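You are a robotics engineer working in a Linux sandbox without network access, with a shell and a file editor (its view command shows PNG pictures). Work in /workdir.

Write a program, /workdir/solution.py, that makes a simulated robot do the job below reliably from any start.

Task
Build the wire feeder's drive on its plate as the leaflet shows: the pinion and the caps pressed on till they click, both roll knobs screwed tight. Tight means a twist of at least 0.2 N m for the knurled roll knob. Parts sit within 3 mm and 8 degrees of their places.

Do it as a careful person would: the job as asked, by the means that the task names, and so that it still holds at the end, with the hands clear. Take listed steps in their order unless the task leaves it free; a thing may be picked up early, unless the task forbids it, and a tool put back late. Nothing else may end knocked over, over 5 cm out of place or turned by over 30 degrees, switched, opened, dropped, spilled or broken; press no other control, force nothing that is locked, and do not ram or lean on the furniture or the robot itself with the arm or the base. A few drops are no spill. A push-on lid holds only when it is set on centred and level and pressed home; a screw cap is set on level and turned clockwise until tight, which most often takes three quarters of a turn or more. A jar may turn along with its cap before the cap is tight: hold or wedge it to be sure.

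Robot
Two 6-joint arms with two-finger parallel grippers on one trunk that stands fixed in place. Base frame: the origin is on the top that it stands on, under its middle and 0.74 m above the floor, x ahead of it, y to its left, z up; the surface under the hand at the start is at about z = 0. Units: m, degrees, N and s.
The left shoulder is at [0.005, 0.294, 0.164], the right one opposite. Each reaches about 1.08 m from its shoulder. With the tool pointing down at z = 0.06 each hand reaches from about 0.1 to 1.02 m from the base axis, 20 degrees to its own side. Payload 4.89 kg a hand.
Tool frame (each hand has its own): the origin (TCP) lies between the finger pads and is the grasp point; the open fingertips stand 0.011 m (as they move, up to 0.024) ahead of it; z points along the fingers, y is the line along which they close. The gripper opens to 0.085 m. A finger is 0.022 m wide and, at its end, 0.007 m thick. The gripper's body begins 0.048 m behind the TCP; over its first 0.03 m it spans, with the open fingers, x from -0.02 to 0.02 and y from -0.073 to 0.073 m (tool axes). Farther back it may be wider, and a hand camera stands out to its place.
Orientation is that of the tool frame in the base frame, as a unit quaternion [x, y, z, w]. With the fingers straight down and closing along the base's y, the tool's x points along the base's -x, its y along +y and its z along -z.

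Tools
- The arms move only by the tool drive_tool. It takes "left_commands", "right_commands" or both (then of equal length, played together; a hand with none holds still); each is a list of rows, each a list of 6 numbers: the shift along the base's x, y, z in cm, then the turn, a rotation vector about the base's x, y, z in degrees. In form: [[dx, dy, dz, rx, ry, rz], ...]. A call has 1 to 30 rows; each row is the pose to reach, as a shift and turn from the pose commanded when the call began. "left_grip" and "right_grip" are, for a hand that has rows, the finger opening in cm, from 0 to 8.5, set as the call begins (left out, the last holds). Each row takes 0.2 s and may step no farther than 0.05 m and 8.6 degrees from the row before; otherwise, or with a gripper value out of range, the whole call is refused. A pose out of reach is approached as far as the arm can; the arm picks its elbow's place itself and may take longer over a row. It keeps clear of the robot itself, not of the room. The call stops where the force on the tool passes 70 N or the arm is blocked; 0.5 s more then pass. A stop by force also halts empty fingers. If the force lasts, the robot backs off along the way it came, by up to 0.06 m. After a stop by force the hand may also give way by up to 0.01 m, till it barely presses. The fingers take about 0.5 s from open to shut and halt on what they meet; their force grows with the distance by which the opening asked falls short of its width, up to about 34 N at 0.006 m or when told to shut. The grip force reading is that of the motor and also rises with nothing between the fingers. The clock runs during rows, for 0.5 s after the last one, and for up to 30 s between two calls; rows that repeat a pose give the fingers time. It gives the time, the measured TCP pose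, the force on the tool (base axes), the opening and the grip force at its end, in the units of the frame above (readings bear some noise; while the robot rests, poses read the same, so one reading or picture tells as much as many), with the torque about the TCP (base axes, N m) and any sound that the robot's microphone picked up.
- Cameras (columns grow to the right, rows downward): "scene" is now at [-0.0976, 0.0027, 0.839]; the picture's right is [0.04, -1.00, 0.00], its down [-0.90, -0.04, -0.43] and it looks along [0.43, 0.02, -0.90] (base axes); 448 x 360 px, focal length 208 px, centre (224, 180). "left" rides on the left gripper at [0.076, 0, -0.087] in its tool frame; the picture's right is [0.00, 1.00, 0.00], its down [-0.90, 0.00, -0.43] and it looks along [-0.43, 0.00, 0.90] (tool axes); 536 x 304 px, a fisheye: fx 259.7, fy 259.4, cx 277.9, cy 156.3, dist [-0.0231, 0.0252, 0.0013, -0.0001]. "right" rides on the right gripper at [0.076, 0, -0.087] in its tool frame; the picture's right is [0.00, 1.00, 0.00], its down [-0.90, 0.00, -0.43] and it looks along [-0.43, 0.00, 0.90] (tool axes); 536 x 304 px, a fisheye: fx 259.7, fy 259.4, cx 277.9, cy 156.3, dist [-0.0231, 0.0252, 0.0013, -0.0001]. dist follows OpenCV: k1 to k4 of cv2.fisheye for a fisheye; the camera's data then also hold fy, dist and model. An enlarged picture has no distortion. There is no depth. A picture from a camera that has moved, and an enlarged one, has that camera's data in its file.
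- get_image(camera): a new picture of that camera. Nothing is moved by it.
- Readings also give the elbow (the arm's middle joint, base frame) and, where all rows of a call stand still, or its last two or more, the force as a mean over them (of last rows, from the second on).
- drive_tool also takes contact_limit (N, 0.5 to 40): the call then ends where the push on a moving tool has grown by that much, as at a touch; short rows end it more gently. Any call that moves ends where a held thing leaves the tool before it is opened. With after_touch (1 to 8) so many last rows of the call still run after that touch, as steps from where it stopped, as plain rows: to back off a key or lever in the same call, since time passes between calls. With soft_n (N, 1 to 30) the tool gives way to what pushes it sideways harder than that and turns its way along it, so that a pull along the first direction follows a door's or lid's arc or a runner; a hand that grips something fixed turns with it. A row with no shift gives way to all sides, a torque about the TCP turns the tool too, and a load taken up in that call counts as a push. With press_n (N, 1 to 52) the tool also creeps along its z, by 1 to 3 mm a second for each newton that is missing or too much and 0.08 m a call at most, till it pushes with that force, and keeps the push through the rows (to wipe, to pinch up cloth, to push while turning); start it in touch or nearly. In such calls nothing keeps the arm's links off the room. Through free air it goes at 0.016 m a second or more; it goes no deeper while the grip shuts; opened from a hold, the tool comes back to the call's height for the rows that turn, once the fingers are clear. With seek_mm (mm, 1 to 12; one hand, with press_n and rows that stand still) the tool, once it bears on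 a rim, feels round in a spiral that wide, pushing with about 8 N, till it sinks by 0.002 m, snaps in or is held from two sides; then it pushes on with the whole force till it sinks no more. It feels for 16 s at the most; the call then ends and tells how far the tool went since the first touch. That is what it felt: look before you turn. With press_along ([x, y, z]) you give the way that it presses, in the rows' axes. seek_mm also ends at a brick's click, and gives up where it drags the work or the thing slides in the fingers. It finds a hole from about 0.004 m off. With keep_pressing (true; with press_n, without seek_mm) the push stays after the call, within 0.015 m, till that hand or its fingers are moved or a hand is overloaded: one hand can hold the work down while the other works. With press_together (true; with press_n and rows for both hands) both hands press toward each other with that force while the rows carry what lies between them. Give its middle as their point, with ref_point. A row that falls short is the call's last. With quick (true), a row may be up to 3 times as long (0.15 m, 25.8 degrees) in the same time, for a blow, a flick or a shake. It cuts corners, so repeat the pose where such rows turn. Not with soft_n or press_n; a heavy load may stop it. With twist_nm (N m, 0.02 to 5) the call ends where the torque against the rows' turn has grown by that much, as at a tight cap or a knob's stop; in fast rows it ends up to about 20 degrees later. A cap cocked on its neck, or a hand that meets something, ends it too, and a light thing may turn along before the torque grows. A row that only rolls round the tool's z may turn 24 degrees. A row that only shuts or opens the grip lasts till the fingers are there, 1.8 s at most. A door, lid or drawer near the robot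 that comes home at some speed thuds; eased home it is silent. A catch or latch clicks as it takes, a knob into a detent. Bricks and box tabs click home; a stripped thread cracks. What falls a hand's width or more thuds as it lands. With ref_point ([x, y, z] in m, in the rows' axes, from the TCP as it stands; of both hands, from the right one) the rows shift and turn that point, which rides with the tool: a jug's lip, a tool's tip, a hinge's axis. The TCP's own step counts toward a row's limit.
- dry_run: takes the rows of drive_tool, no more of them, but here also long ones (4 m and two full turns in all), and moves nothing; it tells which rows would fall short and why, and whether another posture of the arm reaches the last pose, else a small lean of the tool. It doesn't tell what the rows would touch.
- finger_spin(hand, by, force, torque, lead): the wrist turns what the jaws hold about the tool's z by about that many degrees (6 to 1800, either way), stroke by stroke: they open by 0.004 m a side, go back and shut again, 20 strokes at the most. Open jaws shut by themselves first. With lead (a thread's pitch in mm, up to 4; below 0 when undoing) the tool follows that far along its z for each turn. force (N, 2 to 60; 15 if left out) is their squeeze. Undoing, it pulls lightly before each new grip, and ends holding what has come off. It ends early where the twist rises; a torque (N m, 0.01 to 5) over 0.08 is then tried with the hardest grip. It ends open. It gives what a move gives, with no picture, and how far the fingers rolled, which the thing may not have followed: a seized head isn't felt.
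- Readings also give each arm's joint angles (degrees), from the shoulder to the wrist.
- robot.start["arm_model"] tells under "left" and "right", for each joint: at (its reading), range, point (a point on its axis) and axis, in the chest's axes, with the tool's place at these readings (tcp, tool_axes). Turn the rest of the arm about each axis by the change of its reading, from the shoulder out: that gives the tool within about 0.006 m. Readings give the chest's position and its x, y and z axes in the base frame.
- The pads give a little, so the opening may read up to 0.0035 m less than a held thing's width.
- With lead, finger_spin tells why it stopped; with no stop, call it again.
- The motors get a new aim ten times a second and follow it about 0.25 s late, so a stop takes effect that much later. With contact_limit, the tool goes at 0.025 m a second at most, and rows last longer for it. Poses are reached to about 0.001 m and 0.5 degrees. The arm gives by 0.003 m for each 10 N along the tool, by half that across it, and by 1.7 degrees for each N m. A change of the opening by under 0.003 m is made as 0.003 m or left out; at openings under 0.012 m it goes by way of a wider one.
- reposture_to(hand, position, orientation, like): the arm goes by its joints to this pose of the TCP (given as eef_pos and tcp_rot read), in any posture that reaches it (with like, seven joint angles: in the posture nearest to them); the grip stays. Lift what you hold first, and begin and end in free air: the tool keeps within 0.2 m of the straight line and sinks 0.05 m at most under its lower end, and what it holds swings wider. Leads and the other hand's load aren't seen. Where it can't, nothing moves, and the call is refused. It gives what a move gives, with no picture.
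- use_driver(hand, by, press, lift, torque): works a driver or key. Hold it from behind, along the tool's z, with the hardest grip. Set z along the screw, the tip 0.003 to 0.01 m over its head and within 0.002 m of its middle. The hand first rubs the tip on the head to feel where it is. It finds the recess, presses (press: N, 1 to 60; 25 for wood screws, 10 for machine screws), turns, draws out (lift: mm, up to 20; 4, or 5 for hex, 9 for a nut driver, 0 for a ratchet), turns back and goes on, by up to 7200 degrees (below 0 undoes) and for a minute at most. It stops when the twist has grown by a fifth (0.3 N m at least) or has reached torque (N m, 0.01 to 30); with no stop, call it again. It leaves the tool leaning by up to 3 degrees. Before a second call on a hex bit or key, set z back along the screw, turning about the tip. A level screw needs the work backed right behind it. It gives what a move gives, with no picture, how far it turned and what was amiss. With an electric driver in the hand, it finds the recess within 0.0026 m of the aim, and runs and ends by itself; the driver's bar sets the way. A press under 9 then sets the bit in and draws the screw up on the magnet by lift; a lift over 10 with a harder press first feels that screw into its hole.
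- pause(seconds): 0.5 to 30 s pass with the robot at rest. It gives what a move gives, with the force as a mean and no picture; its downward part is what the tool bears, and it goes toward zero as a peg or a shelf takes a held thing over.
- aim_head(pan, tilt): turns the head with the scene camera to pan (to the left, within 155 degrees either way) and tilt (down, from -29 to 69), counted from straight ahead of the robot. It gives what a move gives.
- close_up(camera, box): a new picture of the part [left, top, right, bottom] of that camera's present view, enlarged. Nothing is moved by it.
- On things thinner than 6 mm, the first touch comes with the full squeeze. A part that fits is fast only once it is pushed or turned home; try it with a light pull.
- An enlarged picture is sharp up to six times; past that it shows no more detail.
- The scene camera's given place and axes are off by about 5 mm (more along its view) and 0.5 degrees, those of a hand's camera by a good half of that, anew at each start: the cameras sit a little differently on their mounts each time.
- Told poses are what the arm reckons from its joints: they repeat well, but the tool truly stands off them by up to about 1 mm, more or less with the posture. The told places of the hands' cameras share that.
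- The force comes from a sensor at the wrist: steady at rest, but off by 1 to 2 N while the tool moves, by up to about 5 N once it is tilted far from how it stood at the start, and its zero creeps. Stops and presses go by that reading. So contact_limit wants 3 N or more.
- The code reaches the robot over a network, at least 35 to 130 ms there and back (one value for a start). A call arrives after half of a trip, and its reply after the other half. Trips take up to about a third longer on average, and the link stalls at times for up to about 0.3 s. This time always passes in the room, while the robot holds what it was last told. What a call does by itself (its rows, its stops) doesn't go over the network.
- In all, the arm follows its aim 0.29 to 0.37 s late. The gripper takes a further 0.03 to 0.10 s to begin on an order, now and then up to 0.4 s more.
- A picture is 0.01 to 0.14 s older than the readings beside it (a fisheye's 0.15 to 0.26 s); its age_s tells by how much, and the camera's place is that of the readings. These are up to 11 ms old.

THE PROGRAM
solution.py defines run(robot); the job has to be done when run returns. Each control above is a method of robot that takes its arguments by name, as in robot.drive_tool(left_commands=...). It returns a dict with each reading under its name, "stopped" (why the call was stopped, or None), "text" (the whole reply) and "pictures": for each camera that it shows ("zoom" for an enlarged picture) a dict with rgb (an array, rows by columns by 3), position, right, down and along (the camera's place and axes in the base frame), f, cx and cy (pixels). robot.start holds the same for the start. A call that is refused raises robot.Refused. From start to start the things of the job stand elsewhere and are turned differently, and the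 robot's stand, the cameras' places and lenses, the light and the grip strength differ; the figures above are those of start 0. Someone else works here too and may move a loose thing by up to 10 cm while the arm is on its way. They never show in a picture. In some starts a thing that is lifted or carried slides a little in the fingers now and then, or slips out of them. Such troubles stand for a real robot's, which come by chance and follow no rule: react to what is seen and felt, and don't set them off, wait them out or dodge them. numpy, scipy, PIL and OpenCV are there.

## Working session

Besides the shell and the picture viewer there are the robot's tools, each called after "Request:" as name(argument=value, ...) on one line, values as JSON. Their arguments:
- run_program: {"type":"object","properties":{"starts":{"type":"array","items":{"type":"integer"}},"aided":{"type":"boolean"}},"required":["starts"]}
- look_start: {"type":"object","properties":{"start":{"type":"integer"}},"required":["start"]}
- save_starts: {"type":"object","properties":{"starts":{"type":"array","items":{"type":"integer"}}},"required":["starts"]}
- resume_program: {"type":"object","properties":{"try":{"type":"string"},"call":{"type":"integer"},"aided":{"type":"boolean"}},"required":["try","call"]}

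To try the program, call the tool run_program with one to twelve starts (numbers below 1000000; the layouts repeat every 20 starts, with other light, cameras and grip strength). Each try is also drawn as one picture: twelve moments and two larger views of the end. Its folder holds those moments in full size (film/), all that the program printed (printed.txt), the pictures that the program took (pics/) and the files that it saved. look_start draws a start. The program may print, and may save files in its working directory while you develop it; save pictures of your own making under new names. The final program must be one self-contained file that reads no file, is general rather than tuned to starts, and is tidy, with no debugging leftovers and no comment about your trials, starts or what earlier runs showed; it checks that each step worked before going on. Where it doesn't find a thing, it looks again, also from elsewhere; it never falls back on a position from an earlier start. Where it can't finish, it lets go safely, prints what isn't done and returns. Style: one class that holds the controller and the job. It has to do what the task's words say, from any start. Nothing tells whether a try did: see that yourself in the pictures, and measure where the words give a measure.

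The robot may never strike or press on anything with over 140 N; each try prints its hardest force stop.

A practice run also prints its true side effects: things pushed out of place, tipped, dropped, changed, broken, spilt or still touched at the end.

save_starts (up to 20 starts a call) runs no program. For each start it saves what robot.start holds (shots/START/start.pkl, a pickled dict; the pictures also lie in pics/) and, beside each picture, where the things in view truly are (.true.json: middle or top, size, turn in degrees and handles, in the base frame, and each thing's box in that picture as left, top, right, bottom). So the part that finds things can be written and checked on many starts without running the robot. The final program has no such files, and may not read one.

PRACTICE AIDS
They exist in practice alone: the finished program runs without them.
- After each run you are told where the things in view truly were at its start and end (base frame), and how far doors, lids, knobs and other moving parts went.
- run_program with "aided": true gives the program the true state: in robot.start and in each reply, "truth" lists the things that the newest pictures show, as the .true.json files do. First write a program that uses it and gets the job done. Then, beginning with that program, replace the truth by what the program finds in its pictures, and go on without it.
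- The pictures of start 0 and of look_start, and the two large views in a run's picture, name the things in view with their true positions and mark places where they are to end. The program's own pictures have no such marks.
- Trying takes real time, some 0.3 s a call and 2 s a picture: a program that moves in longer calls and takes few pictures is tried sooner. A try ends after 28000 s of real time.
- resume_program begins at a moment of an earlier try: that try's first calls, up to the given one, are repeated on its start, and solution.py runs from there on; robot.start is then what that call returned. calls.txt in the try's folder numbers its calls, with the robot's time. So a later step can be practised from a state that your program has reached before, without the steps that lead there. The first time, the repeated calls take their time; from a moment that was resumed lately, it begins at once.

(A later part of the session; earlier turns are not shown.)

```bash
cd /workdir && sed -n 1,380p src/control.py
```

```text
SIDE = {"left": 1, "right": -1}
OTHER = {"left": "right", "right": "left"}
OPEN = 0.085
TRAVEL_HEIGHT = 0.165
UP = np.array([0, 0, 1.0, 0, 0])
HOVER = 0.045
PICK_GAP, TIGHT_GAP, RELEASE_GAP = 0.010, 0.005, 0.0035
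LEAN_LIMITS = (-65, 45)
KNOB_PITCH_MM, KNOB_TWIST = 1.25, 0.3
ATTEMPTS = 10


def stance(position, yaw, lean=0.0):
    """A tool pose as x, y, z, yaw and lean; lean tips the fingers about their closing line, away from the camera."""
    return np.r_[position, yaw, lean].astype(float)


def frame_of(target):
    return pose(target[:3], turn("z", target[3]) @ turn("y", 180 - target[4]))


def stance_of(tool, near_yaw):
    yaw = np.degrees(np.arctan2(-tool[0, 1], tool[1, 1]))
    return stance(tool[:3, 3], near_yaw + (yaw - near_yaw + 180) % 360 - 180,
                  np.degrees(np.arctan2(-tool[2, 0], -tool[2, 2])))


def lifted(target):
    """The stance, drawn back along the fingers to the height at which the empty hand travels."""
    fingers = frame_of(target)[:3, 2]
    return stance(target[:3] + fingers * max(0.0, TRAVEL_HEIGHT - target[2]) / fingers[2], *target[3:])


def righting(up):
    """The lean that brings a held part most nearly upright, given its up in the tool's axes, and the tilt left."""
    wanted = np.degrees(np.arctan2(-up[0], -up[2]))
    lean = np.clip((wanted + 190) % 360 - 190, *LEAN_LIMITS)
    return lean, np.degrees(np.arccos(np.clip(frame_of(stance((0, 0, 0), 0, lean))[2, :3] @ up, -1, 1)))


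def check(condition, trouble):
    if not condition:
        raise RuntimeError(trouble)


class WireDriveBuilder:
    """Drives the robot and builds the wire drive."""

    def __init__(self, robot):
        self.robot = robot
        self.state = dict(robot.start)
        self.shoulder = {hand: np.array(robot.start["arm_model"][hand]["point"][0][:2]) for hand in SIDE}
        self.lens = {camera: view_of(picture) for camera, picture in robot.start["pictures"].items()}
        self.mount = {hand: inverse(self.tool(hand)) @ self.lens[hand].frame for hand in SIDE}
        self.mount_error = {hand: np.zeros(6) for hand in SIDE}
        self.scene_error = pose()
        self.hand = "left"
        self.sounds = []
        self.plate = {}
        self.leaflet = []
        self.loose = []
        self.fitted = []
        self.held = None
        self.astray = None
        self.unseen = np.zeros((0, 3))
        self.eyes = []
        self.failed_grasps = []

    # Controller: every motion is made by the working hand while the other one is parked.

    def call(self, control, **arguments):
        reply = getattr(self.robot, control)(**arguments)
        self.state.update(reply)
        self.sounds.append(str(reply.get("heard") or ""))
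        if self.held and self.opening() < 0.003:
            self.held = None
            raise RuntimeError("it slipped out of the fingers")
        return reply

    def tool(self, hand=None):
        hand = hand or self.hand
        return pose(self.state[hand + "_eef_pos"], Rotation.from_quat(self.state[hand + "_tcp_rot"]).as_matrix())

    def opening(self):
        return self.state[self.hand + "_gripper_width"]

    def here(self):
        angles = self.state[self.hand + "_joint angles"]
        return stance_of(self.tool(), SIDE[self.hand] * (angles[-1] - angles[0]))

    def heading(self, position):
        """The yaw of the arm's plane, with the wrist at this position."""
        dx, dy = position[:2] - self.shoulder[self.hand]
        return np.degrees(np.arctan2(dy, dx) + SIDE[self.hand] * np.arcsin(min(0.7, 0.134 / np.hypot(dx, dy))))

    def wrist(self, tool):
        """The middles of the three housings of the wrist, from the hand backward."""
        centre = moved(tool, (0, 0, -0.243))
        sideways = turn("z", self.heading(centre))[:, 1]
        inward = centre + 0.1 * unit(np.cross(sideways, tool[:3, 2]))
        return np.array([centre, inward, inward + 0.127 * SIDE[self.hand] * sideways])

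    def stance_for(self, tool):
        return stance_of(tool, self.heading(moved(tool, (0, 0, -0.243))))

    def strain(self, target):
        """How far (degrees) the wrist is turned from its middle; endless where the arm cannot fold or turn so far."""
        centre = moved(frame_of(target), (0, 0, -0.243))
        turned = abs(target[3] - self.heading(centre))
        return turned if turned < 168 and np.linalg.norm(centre[:2] - self.shoulder[self.hand]) > 0.25 else np.inf

    def room(self, target, opening, obstacles):
        """The clearance that hand and wrist have at this stance."""
        tool = frame_of(target)
        return min(distance(moved(tool, hand_shape(round(opening / MM)).hull), obstacles, 0.008),
                   distance(self.wrist(tool), obstacles, 0.063) - 0.055)

    def raised(self, target):
        """The stance, no lower than hand and load need to pass over the parts, the assembly and the leaflet."""
        tool = frame_of(target)
        points = [moved(tool, hand_shape(round(self.opening() / MM)).hull)]
        points += [self.wrist(tool) + (x, 0, -0.05) for x in (-0.04, 0.04)]
        points += [moved(tool @ self.held.relative, self.held.kind.corners)] if self.held else []
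        points = np.vstack(points)
        floor = np.where(self.over_plate(points, 0.015), ASSEMBLY_HEIGHT + 0.01, 0.043)
        for _, leaflet in self.leaflet:
            x, y, _ = moved(inverse(leaflet), points).T
            floor = np.maximum(floor, (np.abs(x) < 0.235) * np.minimum(1.71 * (y + 0.015), 0.285))
        return target + UP * max(0.0, np.max(floor - points[:, 2]))

    def over_plate(self, points, margin):
        return np.all(np.abs(moved(inverse(self.plate[self.hand]), points)[..., :2]) < PLATE_HALF + margin, -1)

    def divided(self, route, step, swing):
        """Small steps along the route that never cut closer past the arm's foot than its corners do."""
        points, foot = [route[0]], self.shoulder[self.hand]
        for target in route[1:]:
            change = target - points[-1]
            count = int(np.ceil(max(np.linalg.norm(change[:3]) / step, np.hypot(*change[3:]) / swing, 0.1)))
            line = np.linspace(points[-1], target, count + 1)
            radii = np.linalg.norm(line[:, :2] - foot, axis=1, keepdims=True)
            line[:, :2] = foot + (line[:, :2] - foot) * np.maximum(1, min(radii[0, 0], radii[-1, 0], 0.3) / radii)
            points += list(line[1:])
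        return points

    def rows_to(self, targets):
        tool = self.tool()
        turns = Rotation.from_matrix([frame_of(target)[:3, :3] @ tool[:3, :3].T for target in targets])
        return np.hstack([(np.array(targets)[:, :3] - tool[:3, 3]) * 100, turns.as_rotvec(degrees=True)])

    def drive(self, rows, opening=None, **options):
        options[self.hand + "_commands"] = np.round(rows, 4).tolist()
        if opening is not None:
            options[self.hand + "_grip"] = float(np.clip(opening, 0, OPEN) * 100)
        return self.call("drive_tool", **options)

    def move(self, *route, opening=None, step=0.035, **options):
        """Moves through the stances; false if the hand was stopped or fell short."""
        points = self.divided([self.here(), *route], step, 7.5)[1:]
        while points:
            batch, points = points[:22], points[22:]
            reply = self.drive(self.rows_to(batch + ([] if points else batch[-1:])), opening, **options)
            if reply["stopped"] or np.linalg.norm(self.here()[:3] - batch[-1][:3]) > 0.006:
                return False
        return True

    def travel(self, target, opening=None):
        """Goes to the stance over everything that stands in between."""
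        ends = [self.here(), target] if self.held else [lifted(self.here()), lifted(target)]
        line = np.array(self.divided(ends, 0.03, 7))
        heights = np.pad([self.raised(way)[2] for way in line], 1, mode="edge")
        line[:, 2] = np.maximum.reduce([heights[:-2], heights[1:-1], heights[2:]])
        arrived = self.move(ends[0], *line, ends[1], target, opening=opening)
        almost = not self.state["stopped"] and np.linalg.norm(self.here()[:3] - target[:3]) < 0.03
        check(arrived or almost and self.move(target), "the hand was held up on its way")

    def settle(self, target):
        for _ in range(3):
            error = np.abs(self.here() - target)
            if np.all(error < (0.2 * MM, 0.2 * MM, 0.8 * MM, 0.3, 0.3)):
                break
            self.move(target)

    def feel_down(self, target):
        """Goes down to the stance till something is touched; gives how far above it the hand stopped."""
        self.move(target - UP * MM, step=0.003, contact_limit=6)
        return self.here()[2] - target[2]

    def press(self, force, **options):
        self.drive(np.zeros((8, 6)), press_n=force, press_along=[0, 0, -1], **options)

        self.drive(np.zeros((3, 6)), opening)

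    def reaches(self, *targets):
        """Whether the arm can take up these stances in turn, well clear of the leaflet."""
        if any(self.room(way, OPEN, self.leaflet) < 0.007 for target in targets for way in (target + UP * HOVER, lifted(target))):
            return False
        route = [lifted(self.here())] + [way for target in targets for way in (lifted(target), target, lifted(target))]
        rows = self.rows_to(self.divided([self.here(), *route[:-1]], 1.0, 60)[1:])
        for before, row in zip(rows[:-1, 3:], rows[1:, 3:]):
            row[:] = min((row + laps * unit(row) for laps in (-360, 0, 360)), key=lambda way: np.linalg.norm(way - before))
        return "every row is in reach" in self.robot.dry_run(**{self.hand + "_commands": rows.tolist()})["text"]

    def park(self):
        place = stance((0.40, SIDE[self.hand] * 0.42, 0.33), 0)
        if np.linalg.norm(self.here()[:3] - place[:3]) > 0.01:
            self.move(*([self.raised(lifted(self.here() + UP * 0.02))] if self.plate else []), place)

    def work_with(self, hand):
        if hand != self.hand:
            self.park()
            self.hand = hand

    def nearer_hand(self, point):
        return min(SIDE, key=lambda hand: np.linalg.norm(point[:2] - self.shoulder[hand]) - 0.1 * (hand == self.hand))

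    # Seeing

    def close_up(self, point, size):
        """An enlarged picture from the hand's camera that shows about size (m) round the point."""
        lens, error = self.lens[self.hand], self.mount_error[self.hand]
        camera = nudged(self.tool() @ self.mount[self.hand], error)
        height, width = lens.rgb.shape[:2]
        half = int(np.clip(lens.focal[0] * np.arctan(size / 2 / np.linalg.norm(point - camera[:3, 3])),
                           width / 12, height / 2))
        u, v = np.clip(pixels(lens, point, camera), half, (width - half, height - half)).astype(int).tolist()
        reply = self.robot.close_up(camera=self.hand, box=[u - half, v - half, u + half, v + half])
        view = view_of(reply["pictures"]["zoom"])
        view.told, view.frame = view.frame, nudged(view.frame, error)
        view.robot = [(hand_shape(round(self.opening() / MM)), self.tool())]
        return view

    def scene_view(self, centre, half_x, half_y):
        """An enlarged picture of a level rectangle from the head's camera."""
        lens = self.lens["scene"]
        size = np.array(lens.rgb.shape[1::-1])
        corners = pixels(lens, [np.add(centre, (x, y, 0)) for x in (-half_x, half_x) for y in (-half_y, half_y)])
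        half = min(0.5, np.max(np.ptp(corners, axis=0) / size) / 2) * size
        middle = np.clip((corners.min(0) + corners.max(0)) / 2, half, size - half)
        reply = self.robot.close_up(camera="scene", box=np.r_[middle - half, middle + half].astype(int).tolist())
        view = view_of(reply["pictures"]["zoom"])
        view.frame = self.scene_error @ view.frame
        for hand, side in SIDE.items():
            arm = flat(*self.shoulder[hand], 0, -side * self.state[hand + "_joint angles"][0])
            view.robot.append((upper_arm_shape(side, moved(inverse(arm), self.state[hand + "_elbow"])[::2] / MM), arm))
        return view

    def facing(self, point, yaw, lean, range_):
        """The stance from which the hand's camera looks straight at the point from that far."""
        camera = frame_of(stance((0, 0, 0), yaw, lean)) @ self.mount[self.hand]
        return stance(point - camera[:3, 2] * range_ - camera[:3, 3], yaw, lean)

    def fitted_bodies(self):
        return [(seat.kind.body, self.plate[self.hand] @ seat.frame) for seat in self.fitted]

    def assembly(self):
        return [(PLATE, self.plate[self.hand]), (PLATE_STAND, self.plate[self.hand])] + self.fitted_bodies()

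    def surroundings(self):
        return [(MAST, pose())] + self.leaflet + [(ARM_FOOT, flat(*foot, 0)) for foot in self.shoulder.values()]

    def fixtures(self):
        return self.assembly() + self.surroundings()

    def obstacles(self, but=None):
        return self.fixtures() + [(TABLE, pose())] + [(part.kind.body, part.frame) for part in self.loose if part is not but]

    def find_fixtures(self):
        """Finds the plate and the leaflet, and how the cameras truly sit."""
        for hand in SIDE:
            self.hand = hand
            self.park()
        for tilt, reach, half in ((None, 0.16, 0.3), (64, 0.24, 0.36), (56, 0.3, 0.45)):
            if tilt:
                self.call("aim_head", pan=0, tilt=tilt)
                self.lens["scene"] = view_of(self.robot.get_image(camera="scene")["pictures"]["scene"])
            seen, quality = find_plate(self.scene_view((0.42, 0, 0.08), 0.27, half), reach)
            if quality > 0.35:
                break
        check(quality > 0.35, "the plate was not found")
        self.plate = {hand: seen for hand in SIDE}
        for hand in SIDE:
            self.work_with(hand)
            self.calibrate(self.plate[OTHER[hand]])
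        self.park()
        plate = self.plate[self.hand]
        self.scene_error = plate @ inverse(seen)
        self.leaflet = [(LEAFLET_STAND, find_leaflet(self.scene_view(moved(plate, (0, 0.24, 0.05)), 0.2, 0.38), plate))]

    def calibrate(self, plate):
        """Finds the plate as this arm reckons it and the true seat of its camera, from several sides."""
        views, matches = [], []
        for yaw, lean, range_ in ((0, -22, 0.25), (50, 0, 0.23), (-30, 18, 0.21), (-110, 0, 0.23)):
            self.travel(self.facing(plate[:3, 3], yaw * SIDE[self.hand], lean, range_), OPEN)
            view = self.close_up(plate[:3, 3], 0.22)
            frame, _ = search(view, PLATE, spun(plate, (-2, 0, 2)), 0.01 if views else 0.02, 0.002)
            frame, quality = fit([view], PLATE, frame, (5, 5, 5, 1, 1, 2), (4, 3, 2, 1.2, 0.8))
            if quality > 0.3:
                plate = plate if views else flat(*frame[:2, 3], PLATE_HEIGHT, yaw_of(frame))
                views.append(view)
                matches.append(find_edges(view, PLATE, frame, 0.7 * MM))
        check(len(views) > 1, "the hand's camera does not see the plate")

        def residuals(values):
            frame, mount, sways = nudged(plate, values[:6]), values[6:12], values[12:].reshape(-1, 6)
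            return np.concatenate([misfit(match, frame, nudged(nudged(view.told, mount), sway))
                                   for match, view, sway in zip(matches, views, sways)])

        spread = np.r_[0.01, 0.01, 0.002, 0.002, 0.002, 0.05, [0.004] * 3, [0.008] * 3,
                       ([0.0002] * 3 + [0.0004] * 3) * len(views)]
        values, weights = np.zeros(len(spread)), np.concatenate([match.weight for match in matches])
        for noise in (3, 1, 0.3, 0.15):
            values = solve(residuals, weights, values, spread, noise * MM)
        self.plate[self.hand], self.mount_error[self.hand] = nudged(plate, values[:6]), values[6:12]

    def observe(self, view):
        """Brings the list of loose parts up to date with a view; gives its guesses at the part that is astray."""
        view = coarser(view, landing(view, view.centre, 0), 0.8 * MM)
        in_sight = bench_pixels(view) & ~grown(silhouette(view, self.surroundings()), 1)
        bench = in_sight & ~grown(silhouette(view, self.assembly()), 1)
        if bench.sum() < 500:
            return []
        labels = colour_labels(view, bench)
        fallen = list(spot_fallen(view, labels, in_sight, self.assembly(), self.astray)) if self.astray else []
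        found = [part for part in [*spot_standing(view, labels, bench, self.fixtures()), *fallen] if part.score > 0.42]
        hidden_parts = [part for part in self.loose if shown(view, bench, part.kind, part.frame) < 0.97]
        self.loose = distinct(sorted(found + hidden_parts, key=lambda part: -part.score - 0.2 * any(part is new for new in found)))
        self.unseen = self.unseen[~on_mask(view, ~grown(~bench, 22), self.unseen)]
        return sorted(fallen, key=lambda part: -part.score)

    def look_at(self, point):
        """Looks round a point with the nearer hand's camera, from a fresh side from which little of it is hidden."""
        self.work_with(self.nearer_hand(point))
        point = np.r_[point[:2], (PLATE_HEIGHT + 0.02) * self.over_plate(point, -0.004)]
        patch = point + np.vstack([ring((0, 0, 2), radius, count=12) for radius in (20, 40)]) * MM
        outward = np.degrees(np.arctan2(*(point[:2] - self.shoulder[self.hand])[::-1]))
        fixtures, choices = self.fixtures(), []
        for yaw, lean in product(range(-160, 161, 40), (0, -12, -28, -45, -58)):
            target = self.facing(point, outward + yaw, lean, 0.29)
            if np.isfinite(self.strain(target)):
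                eye = (frame_of(target) @ self.mount[self.hand])[:3, 3]
                stale = sum(np.exp(-np.sum((eye - earlier) ** 2) / 0.12 ** 2) for earlier in self.eyes[-3:])
                choices.append((hidden(patch, eye, fixtures).mean() + 0.4 * stale + abs(yaw) / 2000 + abs(lean + 12) / 1000, target))
        for _, target in sorted(choices, key=lambda choice: choice[0])[:25]:
            if self.room(target, OPEN, fixtures) > 0.007 and self.reaches(target):
                self.travel(target, OPEN)
                view = self.close_up(point, 0.28)
                view.guesses = self.observe(view)
                self.eyes.append(view.frame[:3, 3])
                return view
        return None

    def survey(self, enough, likely=(0.2, 0)):
        """Looks over the bench from the head, then with the hands where that is hidden, till enough is found."""
        spots, fixtures = np.mgrid[0.10:0.57:0.02, -0.54:0.55:0.02, 0:1].reshape(3, -1).T, self.fixtures()
        self.unseen = spots = spots[[distance([spot + (0, 0, 0.01)], fixtures) > 0.012 for spot in spots]]
        self.park()
        for x, y in sorted(product((0.22, 0.47), (-0.42, -0.14, 0.14, 0.42)), key=lambda tile: np.hypot(*np.subtract(tile, likely))):
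            if not enough():
                self.observe(self.scene_view((x, y, 0), 0.15, 0.17))
        for _ in range(2):
            for x in (-0.05, 0.05):
                if self.astray and not enough():
                    self.look_at(moved(self.plate[self.hand], (x, 0, 0)))
            for _ in range(16):
                if len(self.unseen) and not enough():
                    gaps = np.linalg.norm(self.unseen[:, None] - self.unseen, axis=2)
                    best = np.argmax(np.sum(gaps < 0.09, 1) / (0.3 + np.linalg.norm(self.unseen[:, :2] - likely, axis=1)) ** 2)
                    spot, self.unseen = self.unseen[best], self.unseen[gaps[best] > 0.05]
                    self.look_at(spot)
            self.unseen = spots

    def known(self, part_kind):
        return [part for part in self.loose if part.kind is part_kind]

    def accounted_for(self, part_kind):
        return len(self.known(part_kind)) >= sum(seat.kind is part_kind for seat in SEATS[len(self.fitted):])
```

```bash
cd /workdir && sed -n 380,740p src/control.py
```

```text
        return len(self.known(part_kind)) >= sum(seat.kind is part_kind for seat in SEATS[len(self.fitted):])

    def forget(self, part):
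        self.loose = [other for other in self.loose if other is not part]

    def examine(self, part, first):
        """Looks from a second side at a part that may have fallen; gives it as it lies, or None if it is not there."""
        point = middle_of(part)
        second = self.look_at(point)
        check(second, "it cannot be looked at")
        poses = [triangulate(pair, guess, self.fixtures() + [(TABLE, pose())]) for pair in ([first, second], [second, first])
                 for guess in [guess for guess in pair[0].guesses if np.linalg.norm(middle_of(guess) - point) < 0.035][:6]]
        self.loose = [other for other in self.loose if np.linalg.norm(middle_of(other) - point) > 0.035 or other.kind is not part.kind]
        part = max(poses, key=lambda found: found.score, default=None)
        if part is None or part.score < 0.3:
            return None
        if standing(part):
            part.frame = flat(*part.frame[:2, 3], 0, yaw_of(part.frame))
        self.loose = distinct([part] + self.loose)
        return part

    def find(self, part_kind):
        """The part of this kind that is to be taken next, freshly seen from near."""
        for _ in range(6):
            if not self.known(part_kind):
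                self.astray = part_kind
                self.survey(lambda: self.known(part_kind))
            if not self.known(part_kind):
                break
            point = middle_of(min(self.known(part_kind),
                                  key=lambda part: (standing(part), np.linalg.norm(middle_of(part) - self.here()[:3]))))
            for _ in range(2):
                view = self.look_at(point)
                part = min(self.known(part_kind), key=lambda part: np.linalg.norm(middle_of(part) - point), default=None)
                if view and part and np.linalg.norm(middle_of(part) - point) < 0.12:
                    part = self.examine(part, view) if self.astray else part
                    if part:
                        return part
                    break
        raise LookupError(f"no {part_kind.name} is to be seen")

    # Planning

    def clearance(self, grasp, part):
        """The room that the hand has on its way down to a grasp and while it shuts."""
        others, least = self.obstacles(but=part), np.inf
        everything, opening = others + [(part.kind.body, part.frame)], grasp.hold.width + grasp.gap
        for height, width, obstacles in ((0, opening, everything), (0, grasp.hold.width, [(TABLE, pose())]),
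                                         (0.012, opening, everything), (HOVER, OPEN, others)):
            if least > -MM:
                least = min(least, self.room(grasp.stance + UP * height, width, obstacles))
        return least

    def upright_grasps(self, part):
        """The ways to take a standing part from straight above, best first."""
        grasps = []
        for rank, hold in enumerate(part.kind.grips):
            point = moved(part.frame, hold.tips) + (0, 0, tip_reach(hold.width))
            for yaw in range(0, 360, 10) if hold.closing is None else yaw_of(part.frame) + hold.closing + np.array([-90, 90]):
                target = self.stance_for(frame_of(stance(point, yaw)))
                grasp = Record(hold=hold, stance=target, gap=PICK_GAP, relative=inverse(frame_of(target)) @ part.frame)
                if np.isfinite(self.strain(target)) and (clear := self.clearance(grasp, part)) > MM:
                    grasp.merit = min(clear / MM, 4) - 2 * rank - self.strain(target) / 100 - self.misgiving(target)
                    grasps.append(grasp)
        return sorted(grasps, key=lambda grasp: -grasp.merit)

    def any_grasps(self, part):
        """The ways to take a part however it lies; those by which it can be set upright have the most merit."""
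        up = part.frame[:3, 2]
        for rank, hold in enumerate(part.kind.grips):
            line = up if hold.closing is None else part.frame[:3, :3] @ turn("z", hold.closing)[:, 0]
            for yaw in np.degrees(np.arctan2(line[1], line[0])) + np.arange(0, 360, 10):
                skew = np.degrees(np.arcsin(min(1, abs(line @ turn("z", yaw)[:, 1]))))
                skew = skew if hold.closing is None else 90 - skew
                for lean in (0, 15, -15, 28, -28, 37, -40, 45, -50, -60) if skew < 25 else ():
                    tool = frame_of(stance(moved(part.frame, hold.centre), yaw, lean)) @ pose((0, 0, -tip_reach(hold.width)))
                    target, (final_lean, tilt) = self.stance_for(tool), righting(up @ tool[:3, :3])
                    merit = -(rank + skew / 8 + tilt / 8 + (lean ** 2 + final_lean ** 2) / 1800
                              + self.strain(target) / 100 + self.misgiving(target))
                    for aside, depth, gap in product((0, 6, -6), (8, 5, 2.5), (PICK_GAP, TIGHT_GAP)) if np.isfinite(merit) else ():
                        yield Record(hold=hold, gap=gap, stance=np.r_[moved(tool, (aside * MM, 0, depth * MM)), target[3:]],
                                     merit=merit + depth / 5 - abs(aside) / 6 - (gap < PICK_GAP))

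    def misgiving(self, target):
        """Counts against a grasp that is like one that has failed."""
        return 1.5 * sum(np.all(np.abs(target - failed) < (0.02, 0.02, 0.02, 25, 12)) for failed in self.failed_grasps)

    def placings(self, grasp, goals, obstacles):
        """The ways to bring a part, held by this grasp, to one of the goal poses, best first."""
        ways = []
        for goal in goals:
            target = self.stance_for(goal @ inverse(grasp.relative))
            if np.isfinite(self.strain(target)):
                clear = self.room(target, grasp.hold.width + RELEASE_GAP, obstacles)
                ways.append(Record(goal=goal, stance=target, clear=clear, merit=2 * min(clear / MM, 3) - self.strain(target) / 100))
        return sorted(ways, key=lambda way: -way.merit)

    def seatings(self, grasp, seat):
        goals = spun(self.plate[self.hand] @ seat.frame, np.arange(0, 360, seat.kind.symmetry or 2))
        return self.placings(grasp, goals, self.fixtures())

    def plan_fitting(self, part, seat):
        """An upright grasp that also suits the seat; None if there is none."""
        grasps = self.upright_grasps(part) if standing(part) else []
        plans = [(grasp, way) for grasp in (grasps if part.kind.symmetry else grasps[:3])
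                 for way in self.seatings(grasp, seat)[:2] if way.clear > -0.3 * MM]
        return next((grasp for grasp, way in sorted(plans, key=lambda plan: -plan[0].merit - plan[1].merit)[:6]
                     if self.reaches(grasp.stance, way.stance)), None)

    def plan_moving(self, part):
        """The best grasp, leaning if need be, by which a part can be put in a better place; None if there is none."""
        best, out_of_reach = None, set()
        for grasp in sorted(self.any_grasps(part), key=lambda grasp: -grasp.merit):
            attitude = tuple(grasp.stance[3:])
            if best and grasp.merit < best.merit:
                break
            if attitude not in out_of_reach and (clear := self.clearance(grasp, part)) > -MM:
                grasp.merit -= 0.4 * max(0.0, 4 - clear / MM) + 4 * max(0.0, 1.5 - clear / MM)
                if best is None or grasp.merit > best.merit:
                    if self.reaches(grasp.stance):
                        best = grasp
                    else:
                        out_of_reach.add(attitude)
        return best

    def spare_place(self):
        """How to set the held part down, as upright as may be, on a clear patch of the bench well within reach."""
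        held, obstacles = self.held, self.obstacles()
        things = [body for body in obstacles if body[0] is not TABLE]
        spots = [moved(flat(*self.shoulder[self.hand], 0, -SIDE[self.hand] * angle), (radius, 0, 0))
                 for radius in np.arange(0.3, 0.47, 0.02) for angle in range(-12, 80, 4)]
        spots.sort(key=lambda spot: 0.03 * np.linalg.norm(spot - self.here()[:3]) - distance([spot + (0, 0, 0.008)], things, 0.08))
        for share, spot in product((1, 0.8, 0.5), spots[:12]):
            tool = frame_of(stance((0, 0, 0), 0, share * righting(held.relative[:3, 2])[0]))
            frame = tool @ held.relative
            lowest = min(moved(frame, held.kind.corners)[:, 2].min(), moved(tool, hand_shape(round(self.opening() / MM)).hull)[:, 2].min())
            goal = pose(spot - np.r_[moved(frame, held.kind.middle)[:2], lowest]) @ frame
            for way in self.placings(held, spun(goal, np.arange(0, 360, 20), held.kind.middle), obstacles)[:3]:
                if way.clear > 0 and self.reaches(way.stance):
                    return way
        raise RuntimeError("there is no room to set it down")

    # The job

    def pick(self, part, grasp):
        part_kind, hold, upright = part.kind, grasp.hold, standing(part)
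        self.travel(grasp.stance + UP * HOVER, OPEN)
        view = self.close_up(middle_of(part), 2 * part_kind.radius + 0.04)
        frame, quality = locate(view, part_kind, part.frame, 0.009, (3, 3, 0.3, 0, 0, 4) if upright else (3, 3, 0.5, 3, 3, 4),
                                self.fixtures(), pose(middle_of(part)))
        self.forget(part)
        self.eyes.clear()
        self.failed_grasps.append(grasp.stance)
        check(quality > 0.35, "it is no longer where it was seen")
        turned = yaw_of(frame @ inverse(part.frame)) if part_kind.symmetry else 0
        target = grasp.stance + np.r_[moved(frame, hold.centre) - moved(part.frame, hold.centre), turned, 0]
        self.move(target + UP * 0.034, opening=hold.width + grasp.gap)
        check(self.feel_down(target + UP * MM) < 2 * MM, "something is in the fingers' way")
        self.set_grip(0)
        if abs(self.opening() - hold.width) > (0.005 if upright else 0.6 * hold.width):
            self.release()
            raise RuntimeError("it is not in the fingers")
        self.held = Record(kind=part_kind, hold=hold, relative=inverse(self.tool()) @ frame)
        if not self.move(self.here() + UP * HOVER, **({} if upright else {"contact_limit": 15})):
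            self.release()
            raise RuntimeError("it is caught on something")
        self.failed_grasps.pop()

    def release(self, gap=RELEASE_GAP):
        self.held = None
        self.set_grip(self.opening() + gap)
        self.move(self.here() + UP * HOVER)

    def set_aside(self):
        """Sets the held part down on a clear patch of the bench."""
        way = self.spare_place()
        self.travel(self.raised(way.stance))
        self.feel_down(way.stance - UP * 0.005)
        self.loose.append(Record(kind=self.held.kind, frame=way.goal, score=0.0))
        self.release(PICK_GAP)

    def let_go(self):
        """Leaves the hand empty and clear."""
        if self.held:
            self.move(self.raised(self.here()), contact_limit=15)
            self.set_aside()
        self.move(self.raised(self.here()))

    def fetch(self, seat):
        """Takes a part for the seat, first setting it up in the open if it cannot be taken the right way."""
        for _ in range(6):
            part = self.find(seat.kind)
            self.work_with(self.nearer_hand(middle_of(part)))
            if grasp := self.plan_fitting(part, seat):
                return self.pick(part, grasp)
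            if not (grasp := self.plan_moving(part)):
                self.work_with(OTHER[self.hand])
                grasp = self.plan_moving(part)
            self.forget(part)
            check(grasp, "the fingers cannot get at it")
            self.pick(part, grasp)
            self.set_aside()
        raise RuntimeError("it could not be taken in a grip that suits its place")

    def aim(self, goal):
        """Sees the held part and the plate in one picture; gives the stance that has the part at the goal."""
        held, tool, plate = self.held, self.tool(), self.plate[self.hand]
        basis = tool @ pose(moved(held.relative, held.hold.centre))
        frame, play = tool @ held.relative, 2.5
        if held.hold.closing is not None:
            askew = (yaw_of(frame) - self.here()[3] + 45) % 90 - 45
            frame, play = spun(frame, [-askew], held.hold.centre)[0], 0.2
        view = self.close_up(moved(frame, held.kind.middle), 0.1)
        frame, quality = locate(view, held.kind, frame, 0.009, (0.15, 1, 3, 0.3, 0.7, play), (), basis, tool[:3, 1:3].T)
        check(quality > 0.35, "it has shifted in the fingers")
        held.relative = inverse(tool) @ frame
        if not held.kind.symmetry:
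            goal = flat(*goal[:3, 3], yaw_of(frame))
        return stance_of(self.plate_shift(view, held.kind, frame) @ goal @ inverse(held.relative), self.here()[3])

    def plate_shift(self, view, part_kind, frame):
        """What takes the plate from where the arm reckons it to where a view shows it, past a part with this pose."""
        plate = self.plate[self.hand]
        seen, _ = fit([view], PLATE, plate, (0.7, 0.7, 0.4, 0.05, 0.05, 0.15), (1.2, 0.8, 0.6),
                      [(part_kind.body, frame)] + self.fitted_bodies())
        return seen @ inverse(plate)

    def insert(self, seat):
        """Lowers the held part on to its pin or into its pocket; gives its pose there and the stance for that."""
        ways = self.seatings(self.held, seat)
        way = next((way for way in ways[:6] if way.clear > -1.5 * MM and self.reaches(way.stance)), None)
        check(way, "its place cannot be reached in this grip")
        home, above = way.stance, UP * (seat.entry + 0.006)
        slack = {None: 2.0, "press": 4.0, "screw": 9.5}[seat.kind.fastening] * MM
        self.travel(self.raised(home + above))
        for feeling in ({}, {"seek_mm": 3}, {"seek_mm": 5}):
            self.move(home + above + UP * 0.004, contact_limit=6)
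            home = self.aim(way.goal)
            self.settle(home + above)
            high, before = self.feel_down(home), np.inf
            while slack < high < before - MM:
                self.press(10, **feeling)
                high, before, feeling = self.here()[2] - home[2], high, {}
            if high <= slack:
                return way.goal, home
            self.move(self.here() + UP * (above[2] - high))
        raise RuntimeError("it does not go on to its place")

    def clicked(self):
        return any("snap" in sound or "click" in sound for sound in self.sounds)

    def push(self, seat, force):
        """Pushes a part down with the shut fingertips."""
        top = moved(self.plate[self.hand] @ seat.frame, (0, 0, seat.kind.corners[:, 2].max()))
        target = stance(top + (0, 0, tip_reach(0)), self.here()[3])
        self.travel(target + UP * (seat.entry + 0.01), 0)
        self.feel_down(target - UP * 0.003)
        self.press(force)
        self.move(self.here() + UP * 0.02)

    def press_on(self, seat):
        self.press(30)
        self.release()
        for force in (40, 50):
            if not self.clicked():
                self.push(seat, force)
        check(self.clicked(), "it did not click")

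    def screw_on(self, home):
        self.press(5)
        self.held = None
        for _ in range(5):
            reply = self.call("finger_spin", hand=self.hand, by=720, force=20, torque=KNOB_TWIST, lead=KNOB_PITCH_MM)
            tight = "twist" in (reply["stopped"] or "")
            if tight:
                break
            if self.here()[2] < home[2]:
                self.move(self.here() + UP * (home[2] - self.here()[2]))
        self.move(self.here() + UP * HOVER)
        check(tight, "it did not get tight")

    def seated(self, seat, goal):
        """Looks whether a part sits at the goal."""
        self.move(lifted(self.here()), opening=OPEN)
        view = self.close_up(moved(goal, seat.kind.middle), 2 * seat.kind.radius + 0.06)
        shift = self.plate_shift(view, seat.kind, goal)
        others = [(body, shift @ frame) for body, frame in self.assembly()]
        frame, quality = locate(view, seat.kind, shift @ goal, 0, (0.5, 0.5, 2, 1, 1, 4), others, axes=np.eye(3)[2:])
        return quality > 0.45 and np.linalg.norm((frame - shift @ goal)[:3, 3]) < 2.8 * MM

    def feel_seated(self, hold, home):
        """Takes hold of a part at its seat once more and bears down on it."""
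        self.travel(home + UP * HOVER, hold.width + RELEASE_GAP)
        there = self.feel_down(home + UP * MM) < 2 * MM
        if there:
            self.set_grip(0)
            there = abs(self.opening() - hold.width) < 0.002
        if there:
            self.press(15)
            there = self.here()[2] - home[2] < 0.003
        self.release()
        check(there, "it does not sit at its place")

    def install(self, seat):
        self.fetch(seat)
        hold = self.held.hold
        self.sounds.clear()
        goal, home = self.insert(seat)
        if seat.kind.fastening == "press":
            self.press_on(seat)
        elif seat.kind.fastening == "screw":
            self.screw_on(home)
        else:
            self.release()
        if not self.seated(seat, goal):
            self.feel_seated(hold, home)
        self.fitted.append(seat)

    def recover(self, part_kind):
        """After a step that went wrong: empties the hand, and looks for the part if it has gone astray."""
        place = moved(self.tool(), (0, 0, 0.02))
        self.let_go()
        if not self.accounted_for(part_kind):
            self.astray = part_kind
            self.look_at(place)
        if not self.accounted_for(part_kind):
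            self.survey(lambda: self.accounted_for(part_kind), place[:2])

    def complete(self, seat):
        if self.astray is not seat.kind:
            self.astray = None
        for attempt in range(ATTEMPTS):
            try:
                if attempt:
                    self.recover(seat.kind)
                return self.install(seat)
            except (RuntimeError, self.robot.Refused) as trouble:
                print(f"{seat.name}: {trouble}")
        raise LookupError(f"the {seat.name} could not be fitted")

    def build(self):
        try:
            self.find_fixtures()
            self.survey(lambda: all(self.accounted_for(part_kind) for part_kind in KINDS))
            for seat in SEATS:
                self.complete(seat)
        except (LookupError, RuntimeError, self.robot.Refused) as trouble:
            print(f"Stopped: {trouble}")
        with suppress(RuntimeError, self.robot.Refused):
            if self.held:
                self.let_go()
        self.held = None
        self.park()
        missing = [seat.name for seat in SEATS[len(self.fitted):]]
        print("Not done: " + ", ".join(missing) if missing else "The wire drive is built.")


def run(robot):
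    WireDriveBuilder(robot).build()
```

```bash
cd /workdir && cat src/trace.py mkdev.py build.py lib.py show.sh; cat tmp/gather.py; cat tmp/feat.py; ls runs | tail -20
```

```text
# ---- development trace
import os, pickle, time, sys, traceback
T0 = time.time(); B = []; COUNT = [0]; TRUTH = [[]]
NAMES = {PINION.name: 'motor pinion', GEAR.name: 'roll gear', INLET.name: 'inlet wire guide', CENTRE.name: 'centre wire guide',
         OUTLET.name: 'outlet wire guide', FEED_ROLL.name: 'grooved feed roll', PRESSURE_ROLL.name: 'plain pressure roll', KNOB.name: 'knurled roll knob'}
LOG = open('log.txt', 'w', buffering=1)
def log(*a):
    print('%6.1f %5d' % (B[0].state['time_s'], time.time() - T0), *a, file=LOG)
def r1(v, k=1000): return (np.array(v) * k).round(1).tolist()
def overlay(view, items, tag):
    im = np.ascontiguousarray(view.rgb[..., ::-1]).copy()
    for body, frame, others, text in items:
        for u, v in pixels(view, moved(frame, body.points[contour(view, body, frame, others)])):
            cv2.circle(im, (int(round(u * 8)), int(round(v * 8))), 7, (0, 0, 255), -1, cv2.LINE_AA, 3)
        if text: cv2.putText(im, text, tuple(int(x) for x in np.clip(pixels(view, frame[:3, 3]), -999, 9999)), 0, 0.5, (255, 0, 255))
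    COUNT[0] += 1; cv2.imwrite('o%03d_%s.jpg' % (COUNT[0], tag), im, [1, 80]); return COUNT[0]
def keep(view, n, **more):
    b = B[0]
    pickle.dump(dict(view=Record(frame=view.frame, focal=view.focal, centre=view.centre, lens=None, rgb=cv2.imencode('.png', view.rgb)[1], robot=view.robot, cache={}),
                     tool=b.tool(), opening=b.opening(), plate=b.plate[b.hand], hand=b.hand, fitted=len(b.fitted), leaflet=b.leaflet and b.leaflet[0][1], truth=TRUTH[0], **more), open('v%03d.pkl' % n, 'wb'))
def tilt_of(f): return round(float(np.degrees(np.arccos(np.clip(f[2, 2], -1, 1)))), 1)
def against(k, frame):
    m = moved(frame, k.middle); ts = [t for t in TRUTH[0] if t['name'] == NAMES.get(k.name, k.name)]
    t = min(ts, key=lambda t: np.linalg.norm(t['centre'] - m), default=None)
    return t and (r1(t['centre'] - m), t['tilt'], k.symmetry and round((t['yaw'] - yaw_of(frame) + 180) % 360 - 180, 1))
def ptext(p): return p and (p.kind.name, r1(middle_of(p)), 'tilt', tilt_of(p.frame), 'score', round(float(p.score), 2), 'truth', against(p.kind, p.frame))
_locate = locate
def locate(view, k, frame, reach, spread, others=(), *a, **kw):
    out, q = _locate(view, k, frame, reach, spread, others, *a, **kw)
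    tag = sys._getframe(1).f_code.co_name
    n = overlay(view, [(k.looks[-1], out, others, '')], tag)
    keep(view, n, kind=k.name, start=frame, out=out)
    log('    locate', tag, 'o%d' % n, 'q %.2f' % q, 'shift', r1(out[:3, 3] - frame[:3, 3]), 'yaw %.1f' % yaw_of(out @ inverse(frame)), 'tilt', tilt_of(out), 'truth', against(k, out))
    return out, q
def traced(name, show):
    inner = getattr(WireDriveBuilder, name)
    def outer(self, *a, **k):
        t = time.process_time()
        try: out = inner(self, *a, **k)
        except Exception as e:
            log('  !!', name, type(e).__name__, e); raise
        text = show(self, out, *a, **k)
        if text is not None: log(' ', name, text, *(['cpu %.1f' % (time.process_time() - t)] if time.process_time() - t > 1.5 else []))
        return out
    setattr(WireDriveBuilder, name, outer)
def show_call(s, out, control, **k):
    st = (out.get('stopped') or ''); st = '' if 'changed by as much' in st else st
    if st or out.get('heard') or control == 'finger_spin' or 'press_n' in k:
        return control, k.get('press_n'), st[:150], out.get('heard'), out.get('fingers rolled'), r1(s.here()[:3]), s.state[s.hand + '_ft_force'], s.opening()
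def show_observe(s, out, view):
    items = [(p.kind.body, p.frame, (), '%s %.2f' % (p.kind.name[:6], p.score)) for p in s.loose if inside(view, pixels(view, p.frame[:3, 3]))]
    n = overlay(view, items, 'observe'); keep(view, n, astray=s.astray and s.astray.name)
    bad = [ptext(p) for p in s.loose if inside(view, pixels(view, p.frame[:3, 3])) and p.kind is not PIVOT_CAP and
           (not (t := against(p.kind, p.frame)) or np.linalg.norm(t[0]) > 8 or t[2] and abs(t[2]) % (p.kind.symmetry - 10) > 10)]
    return 'o%d' % n, len(s.loose), 'guesses', [round(float(g.score), 2) for g in out[:4]], *(['ODD', bad] if bad else [])
def sx(t): return r1(t[:3]) + r1(t[3:], 1)
for name, show in dict(call=show_call, observe=show_observe,
        calibrate=lambda s, o, p: (s.hand, r1(s.plate[s.hand][:3, 3]), round(yaw_of(s.plate[s.hand]), 2), r1(s.mount_error[s.hand][:3])),
        find_fixtures=lambda s, o: ('leaflet', r1(s.leaflet[0][1][:3, 3]), round(yaw_of(s.leaflet[0][1]), 1)),
        survey=lambda s, o, *a: (len(s.loose), [k.name for k in KINDS if not s.accounted_for(k)]),
        look_at=lambda s, o, p, *a: (s.hand, r1(p), sx(s.here()), o is not None),
        examine=lambda s, o, *a: ptext(o) or 'none', find=lambda s, o, k: ptext(o), recover=lambda s, o, k: '',
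        plan_fitting=lambda s, o, p, seat: o and (sx(o.stance), round(o.merit, 1), o.hold.width) or 'none',
        plan_moving=lambda s, o, p: o and (sx(o.stance), round(o.merit, 1), o.hold.width, o.gap) or 'none',
        spare_place=lambda s, o: (sx(o.stance), tilt_of(o.goal)),
        pick=lambda s, o, p, g: s.opening(), set_aside=lambda s, o: sx(s.here()),
        feel_down=lambda s, o, t: (r1(o), s.opening()), aim=lambda s, o, g: (sx(o), r1(s.room(o, s.held.hold.width + RELEASE_GAP, s.fixtures()))),
        insert=lambda s, o, *a: None, seated=lambda s, o, *a: o, feel_seated=lambda s, o, *a: 'ok', push=lambda s, o, *a: '', let_go=lambda s, o: '', travel=lambda s, o, *a: None,
        reaches=lambda s, o, *a: None if o else ('NO', [sx(t) for t in a])).items():
    traced(name, show)
_complete = WireDriveBuilder.complete
def complete(self, seat):
    n = [i for i, x in enumerate(SEATS) if x is seat][0]
    if n < len(self.fitted): return
    if LAST is not None and n >= LAST: raise LookupError('practice limit')
    self.call('pause', seconds=0.5)
    log('SEAT', n, seat.name)
    pickle.dump(dict(hand=self.hand, plate=self.plate, mount_error=self.mount_error, mount=self.mount, scene_error=self.scene_error, shoulder=self.shoulder, lens=self.lens,
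                     leaflet=self.leaflet[0][1], loose=[(p.kind.name, p.frame, p.score) for p in self.loose], n=n), open('seat%02d.pkl' % n, 'wb'))
    try: _complete(self, seat)
    except LookupError as e:
        if not DROPS: raise
        log('GAVE UP', seat.name, e); print('gave up', seat.name); self.let_go(); self.fitted.append(seat)
WireDriveBuilder.complete = complete
_insert = WireDriveBuilder.insert; STAGED = set()
def insert(self, seat):
    # practice of the recovery: the program itself opens the fingers on the way
    n = len(self.fitted)
    if n in DROPS and n not in STAGED:
        STAGED.add(n); rng = np.random.default_rng(int(abs(self.plate['left'][0, 3]) * 1e7) + n)
        ways = self.seatings(self.held, seat); a, b = self.here(), self.raised(ways[0].stance + UP * (seat.entry + 0.006))
        share = rng.uniform(*DROPS[n]); way = self.raised(self.divided([a, b], 0.005, 5)[int(share * (len(self.divided([a, b], 0.005, 5)) - 1))])
        self.travel(way); log('STAGED DROP', seat.name, round(share, 2), sx(way))
        held, self.held = self.held, None
        self.drive([[0, 0, 0, 0, 0, 0]] * 4, self.opening() + 0.012); self.set_grip(0); self.held = held; self.set_grip(0)
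    return _insert(self, seat)
WireDriveBuilder.insert = insert
def run(robot):
    close_up = robot.close_up
    def wrapped(**k):
        r = close_up(**k); TRUTH[0] = r.get('truth') or []; return r
    robot.close_up = wrapped
    if RESUME:
        now = dict(robot.start); robot.start = pickle.load(open('/workdir/shots/0/start.pkl', 'rb'))
    if DROPS: globals()['ATTEMPTS'] = 5
    b = WireDriveBuilder(robot); B.append(b)
    if RESUME:
        d = pickle.load(open(RESUME, 'rb')); b.state.update(now); b.fitted = SEATS[:d.pop('n')]; b.leaflet = [(LEAFLET_STAND, d.pop('leaflet'))]
        b.loose = [Record(kind=[k for k in KINDS if k.name == n][0], frame=f, score=sc) for n, f, sc in d.pop('loose')]
        b.__dict__.update(d); b.find_fixtures = lambda: None
        survey = b.survey
        def once(e): b.survey = survey
        b.survey = once
    try: b.build()
    except Exception: log(traceback.format_exc()); raise
    log('END')
import sys,subprocess
subprocess.run('python build.py models vision control',shell=True)
a=dict(x.split('=') for x in sys.argv[1:])
open('solution.py','w').write(open('main.py').read()+open('src/trace.py').read()+'RESUME=%r\nLAST=%s\nDROPS=%s\n'%(a.get('resume'),a.get('last'),a.get('drops','{}')))
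import sys
parts=[open('/workdir/geo.py').read()]+[open(f'/workdir/src/{n}.py').read() for n in sys.argv[1:] or ('models','vision','control')]
open('/workdir/main.py','w').write(''.join(parts))
import sys; sys.path.insert(0,'/workdir')
from main import *
import json,glob,pickle,os,time
from sheet import sheet
def lv(f):
    j=json.load(open(f[:-4]+'.json')); j['rgb']=cv2.imread(f)[...,::-1]; v=view_of(j); v.json=j; return v
def draw(view,body,frame,others=(),scale=1,im=None,col=(0,0,255)):
    if im is None: im=cv2.resize(np.ascontiguousarray(view.rgb[...,::-1]),None,fx=scale,fy=scale,interpolation=cv2.INTER_CUBIC)
    idx=contour(view,body,frame,others)
    for u,v in (pixels(view,moved(frame,body.points[idx]))+0.5)*scale-0.5:
        cv2.circle(im,(int(round(u*8)),int(round(v*8))),3,col,-1,cv2.LINE_AA,3)
    return im
PAL=np.array([(160,200,220),(255,255,255),(0,0,0),(40,160,200),(0,255,255),(60,100,200),(0,0,255),(0,200,0),(255,0,0)],np.uint8)
def handview(run,n,hand):
    d=pickle.load(open(f'{run}/seat00.pkl','rb'))
    v=lv(f'{run}/pics/{n:03d}_zoom.png'); v.told=v.frame; v.frame=nudged(v.frame,d['mount_error'][hand]); return v,d
def looks(run):
    """numbers of wide hand-camera pictures, with the time"""
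    t=[float(l.split()[1]) for l in open(run+'/calls.txt') if 'close_up' in l]
    fs=sorted(glob.glob(run+'/pics/*zoom.json'),key=lambda f:int(os.path.basename(f).split('_')[0]))
    lg={}
    for l in open(run+'/log.txt'):
        if ' look_at ' in l: lg[float(l.split()[0])]='left' if "'left'" in l else 'right'
    out=[]
    for f,tt in zip(fs,t):
        j=json.load(open(f))
        if j['position'][2]<0.5 and j['f']<520:
            k=min(lg,key=lambda x:abs(x-tt))
            if abs(k-tt)<1.5: out.append((int(os.path.basename(f).split('_')[0]),tt,lg[k]))
    return out
def kept(run,n):
    d=pickle.load(open(f'{run}/v{n:03d}.pkl','rb')); v=d['view']; v.rgb=cv2.imdecode(v.rgb,1); return v,d
class Fake(WireDriveBuilder):
    def __init__(self,d):
        self.hand=d['hand']; self.plate={h:d['plate'] for h in SIDE}; self.leaflet=[(LEAFLET_STAND,d['leaflet'])]
        self.fitted=SEATS[:d['fitted']]; self.loose=[]; self.unseen=np.zeros((0,3)); self.held=None; self.failed_grasps=[]
        self.astray=next((k for k in KINDS if k.name==d.get('astray')),None)
        self.shoulder={'left':np.array([0.06,0.42]),'right':np.array([0.06,-0.42])}
KN={k.name:k for k in KINDS}
def crop(run,n,k,frame,text,size=150,span=0.085):
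    v,d=kept(run,n); m=moved(frame,k.middle); s=size/(span/pixel_size(v,m)); im=draw(v,k.body,frame,(),s); c=(pixels(v,m)*s).astype(int)
    c=np.clip(c,0,np.array(im.shape[1::-1])); h=size//2; im=cv2.copyMakeBorder(im,h,h,h,h,0)[c[1]:c[1]+size,c[0]:c[0]+size].copy()
    for i,t in enumerate(text.split('|')): cv2.putText(im,t,(2,11+12*i),0,0.4,(255,0,255))
    return im
#!/bin/sh
# show.sh run from to
sed -e 's/np.float64//g; s/np.int64//g' $1/log.txt | awk -v a=${2:-0} -v b=${3:-99999} '$1>=a && $1<=b' | grep -vE "${4:-^$}" | sed -e "s/'ODD'.*/ODD/; s/['(),]//g; s/  */ /g" | cut -c1-${5:-190}
from lib import *
import main
from multiprocessing import Pool
NAMES={PINION.name: 'motor pinion', GEAR.name: 'roll gear', INLET.name: 'inlet wire guide', CENTRE.name: 'centre wire guide', OUTLET.name: 'outlet wire guide', FEED_ROLL.name: 'grooved feed roll', PRESSURE_ROLL.name: 'plain pressure roll', KNOB.name: 'knurled roll knob'}
def job(a):
    run,n=a; cv2.setNumThreads(1); v,d=kept(run,n)
    if not d.get('astray'): return None
    b=Fake(d); t=time.time(); g=b.observe(v); k=b.astray
    ts=[t_ for t_ in d['truth'] if t_['name']==NAMES.get(k.name,k.name)]
    return dict(run=run,n=n,kind=k.name,truth=ts,time=time.time()-t,guesses=[{**vars(p),'kind':None} for p in g],loose=[(p.kind.name,p.frame,p.score) for p in b.loose])
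if __name__=='__main__':
    jobs=[(os.path.dirname(f),int(os.path.basename(f)[1:4])) for r in sys.argv[2:] for f in sorted(glob.glob(f'runs/{r}/o*_observe.jpg'))]
    with Pool(2) as p: R=[r for r in p.map(job,jobs,4) if r]
    pickle.dump(R,open(sys.argv[1],'wb')); print(len(R),np.mean([r['time'] for r in R]))
from lib import *
R=pickle.load(open('tmp/g1.pkl','rb')); KN={k.name:k for k in KINDS}; rows=[]
for r in R:
    v0,d=kept(r['run'],r['n']); b=Fake(d); k=KN[r['kind']]; v=coarser(v0,landing(v0,v0.centre,0),0.8*MM)
    fit_=[moved(f,s.kind.middle) for s,(_,f) in zip(b.fitted,b.fitted_bodies())]
    ts=[t for t in r['truth'] if all(np.linalg.norm(t['centre']-m)>0.006 for m in fit_)]
    gs=distinct([Record(**{**g,'kind':k}) for g in r['guesses'] if g['score']>0.25])
    L=toned(v,1.0).mean(2)
    for g in gs:
        m=middle_of(g); ray=unit(m-v.frame[:3,3]); t=min(ts,key=lambda t:np.linalg.norm(np.cross(t['centre']-m,ray)),default=None)
        true=t is not None and np.linalg.norm(np.cross(t['centre']-m,ray))<0.009
        best=None
        for body in k.looks:
          for f in trials_round(k,g.frame,body,0):
            idx=contour(v,body,f)
            if len(idx)<8: continue
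            pl,_,ac=edge_axes(v,body,f,idx); a=agreement(v,1.0,pl[None],ac)[0]
            if best is None or a.mean()>best[0]:
                w=np.linalg.eigvals(np.linalg.solve(ac.T@ac+1e-6*np.eye(2),ac.T@(ac*a[:,None]))).real.min(); best=(a.mean(),w)
        mask=silhouette(v,[(k.body,g.frame)]); inner=L[~grown(~mask,1)]; outer=L[grown(mask,5)&~grown(mask,2)]
        rows.append(dict(run=r['run'],n=r['n'],kind=k.name,true=true,score=g.score,support=g.support,edge=best[0],worst=best[1],dark=np.mean(outer-np.median(inner)>0.25),frame=g.frame,z=m[2],tt=t and (t['tilt'],t['centre'][2]),tilt=np.degrees(np.arccos(g.frame[2,2]))))
pickle.dump(rows,open('tmp/feat.pkl','wb'))
ims=[]
for kn in sorted({r['kind'] for r in rows}):
  for fx,fy in (('score','worst'),):
    im=np.full((300,300,3),255,np.uint8)
    for r in rows:
        if r['kind']==kn: cv2.circle(im,(int(r[fx]*300),int(299-r[fy]*300)),2,(0,160,0) if r['true'] else (0,0,255),-1)
    for g in range(0,300,60): cv2.line(im,(g,0),(g,300),(200,200,200)); cv2.line(im,(0,g),(300,g),(200,200,200))
    cv2.putText(im,kn,(3,14),0,0.5,(0,0,0)); ims.append(im)
im=np.full((300,300,3),255,np.uint8)
for r in rows:
    if r['kind']=='roll gear': cv2.circle(im,(int(r['dark']*299),int(299-r['worst']*300)),2,(0,160,0) if r['true'] else (0,0,255),-1)
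sheet(ims+[im],3)
015_start9
016_start0
016_start2
016_start5
016_start7
017_start0
017_start2
017_start3
017_start7
018_start12
018_start13
018_start3
018_start7
019_start1
019_start14
019_start15
019_start4
020_start1
020_start14
020_start4
```

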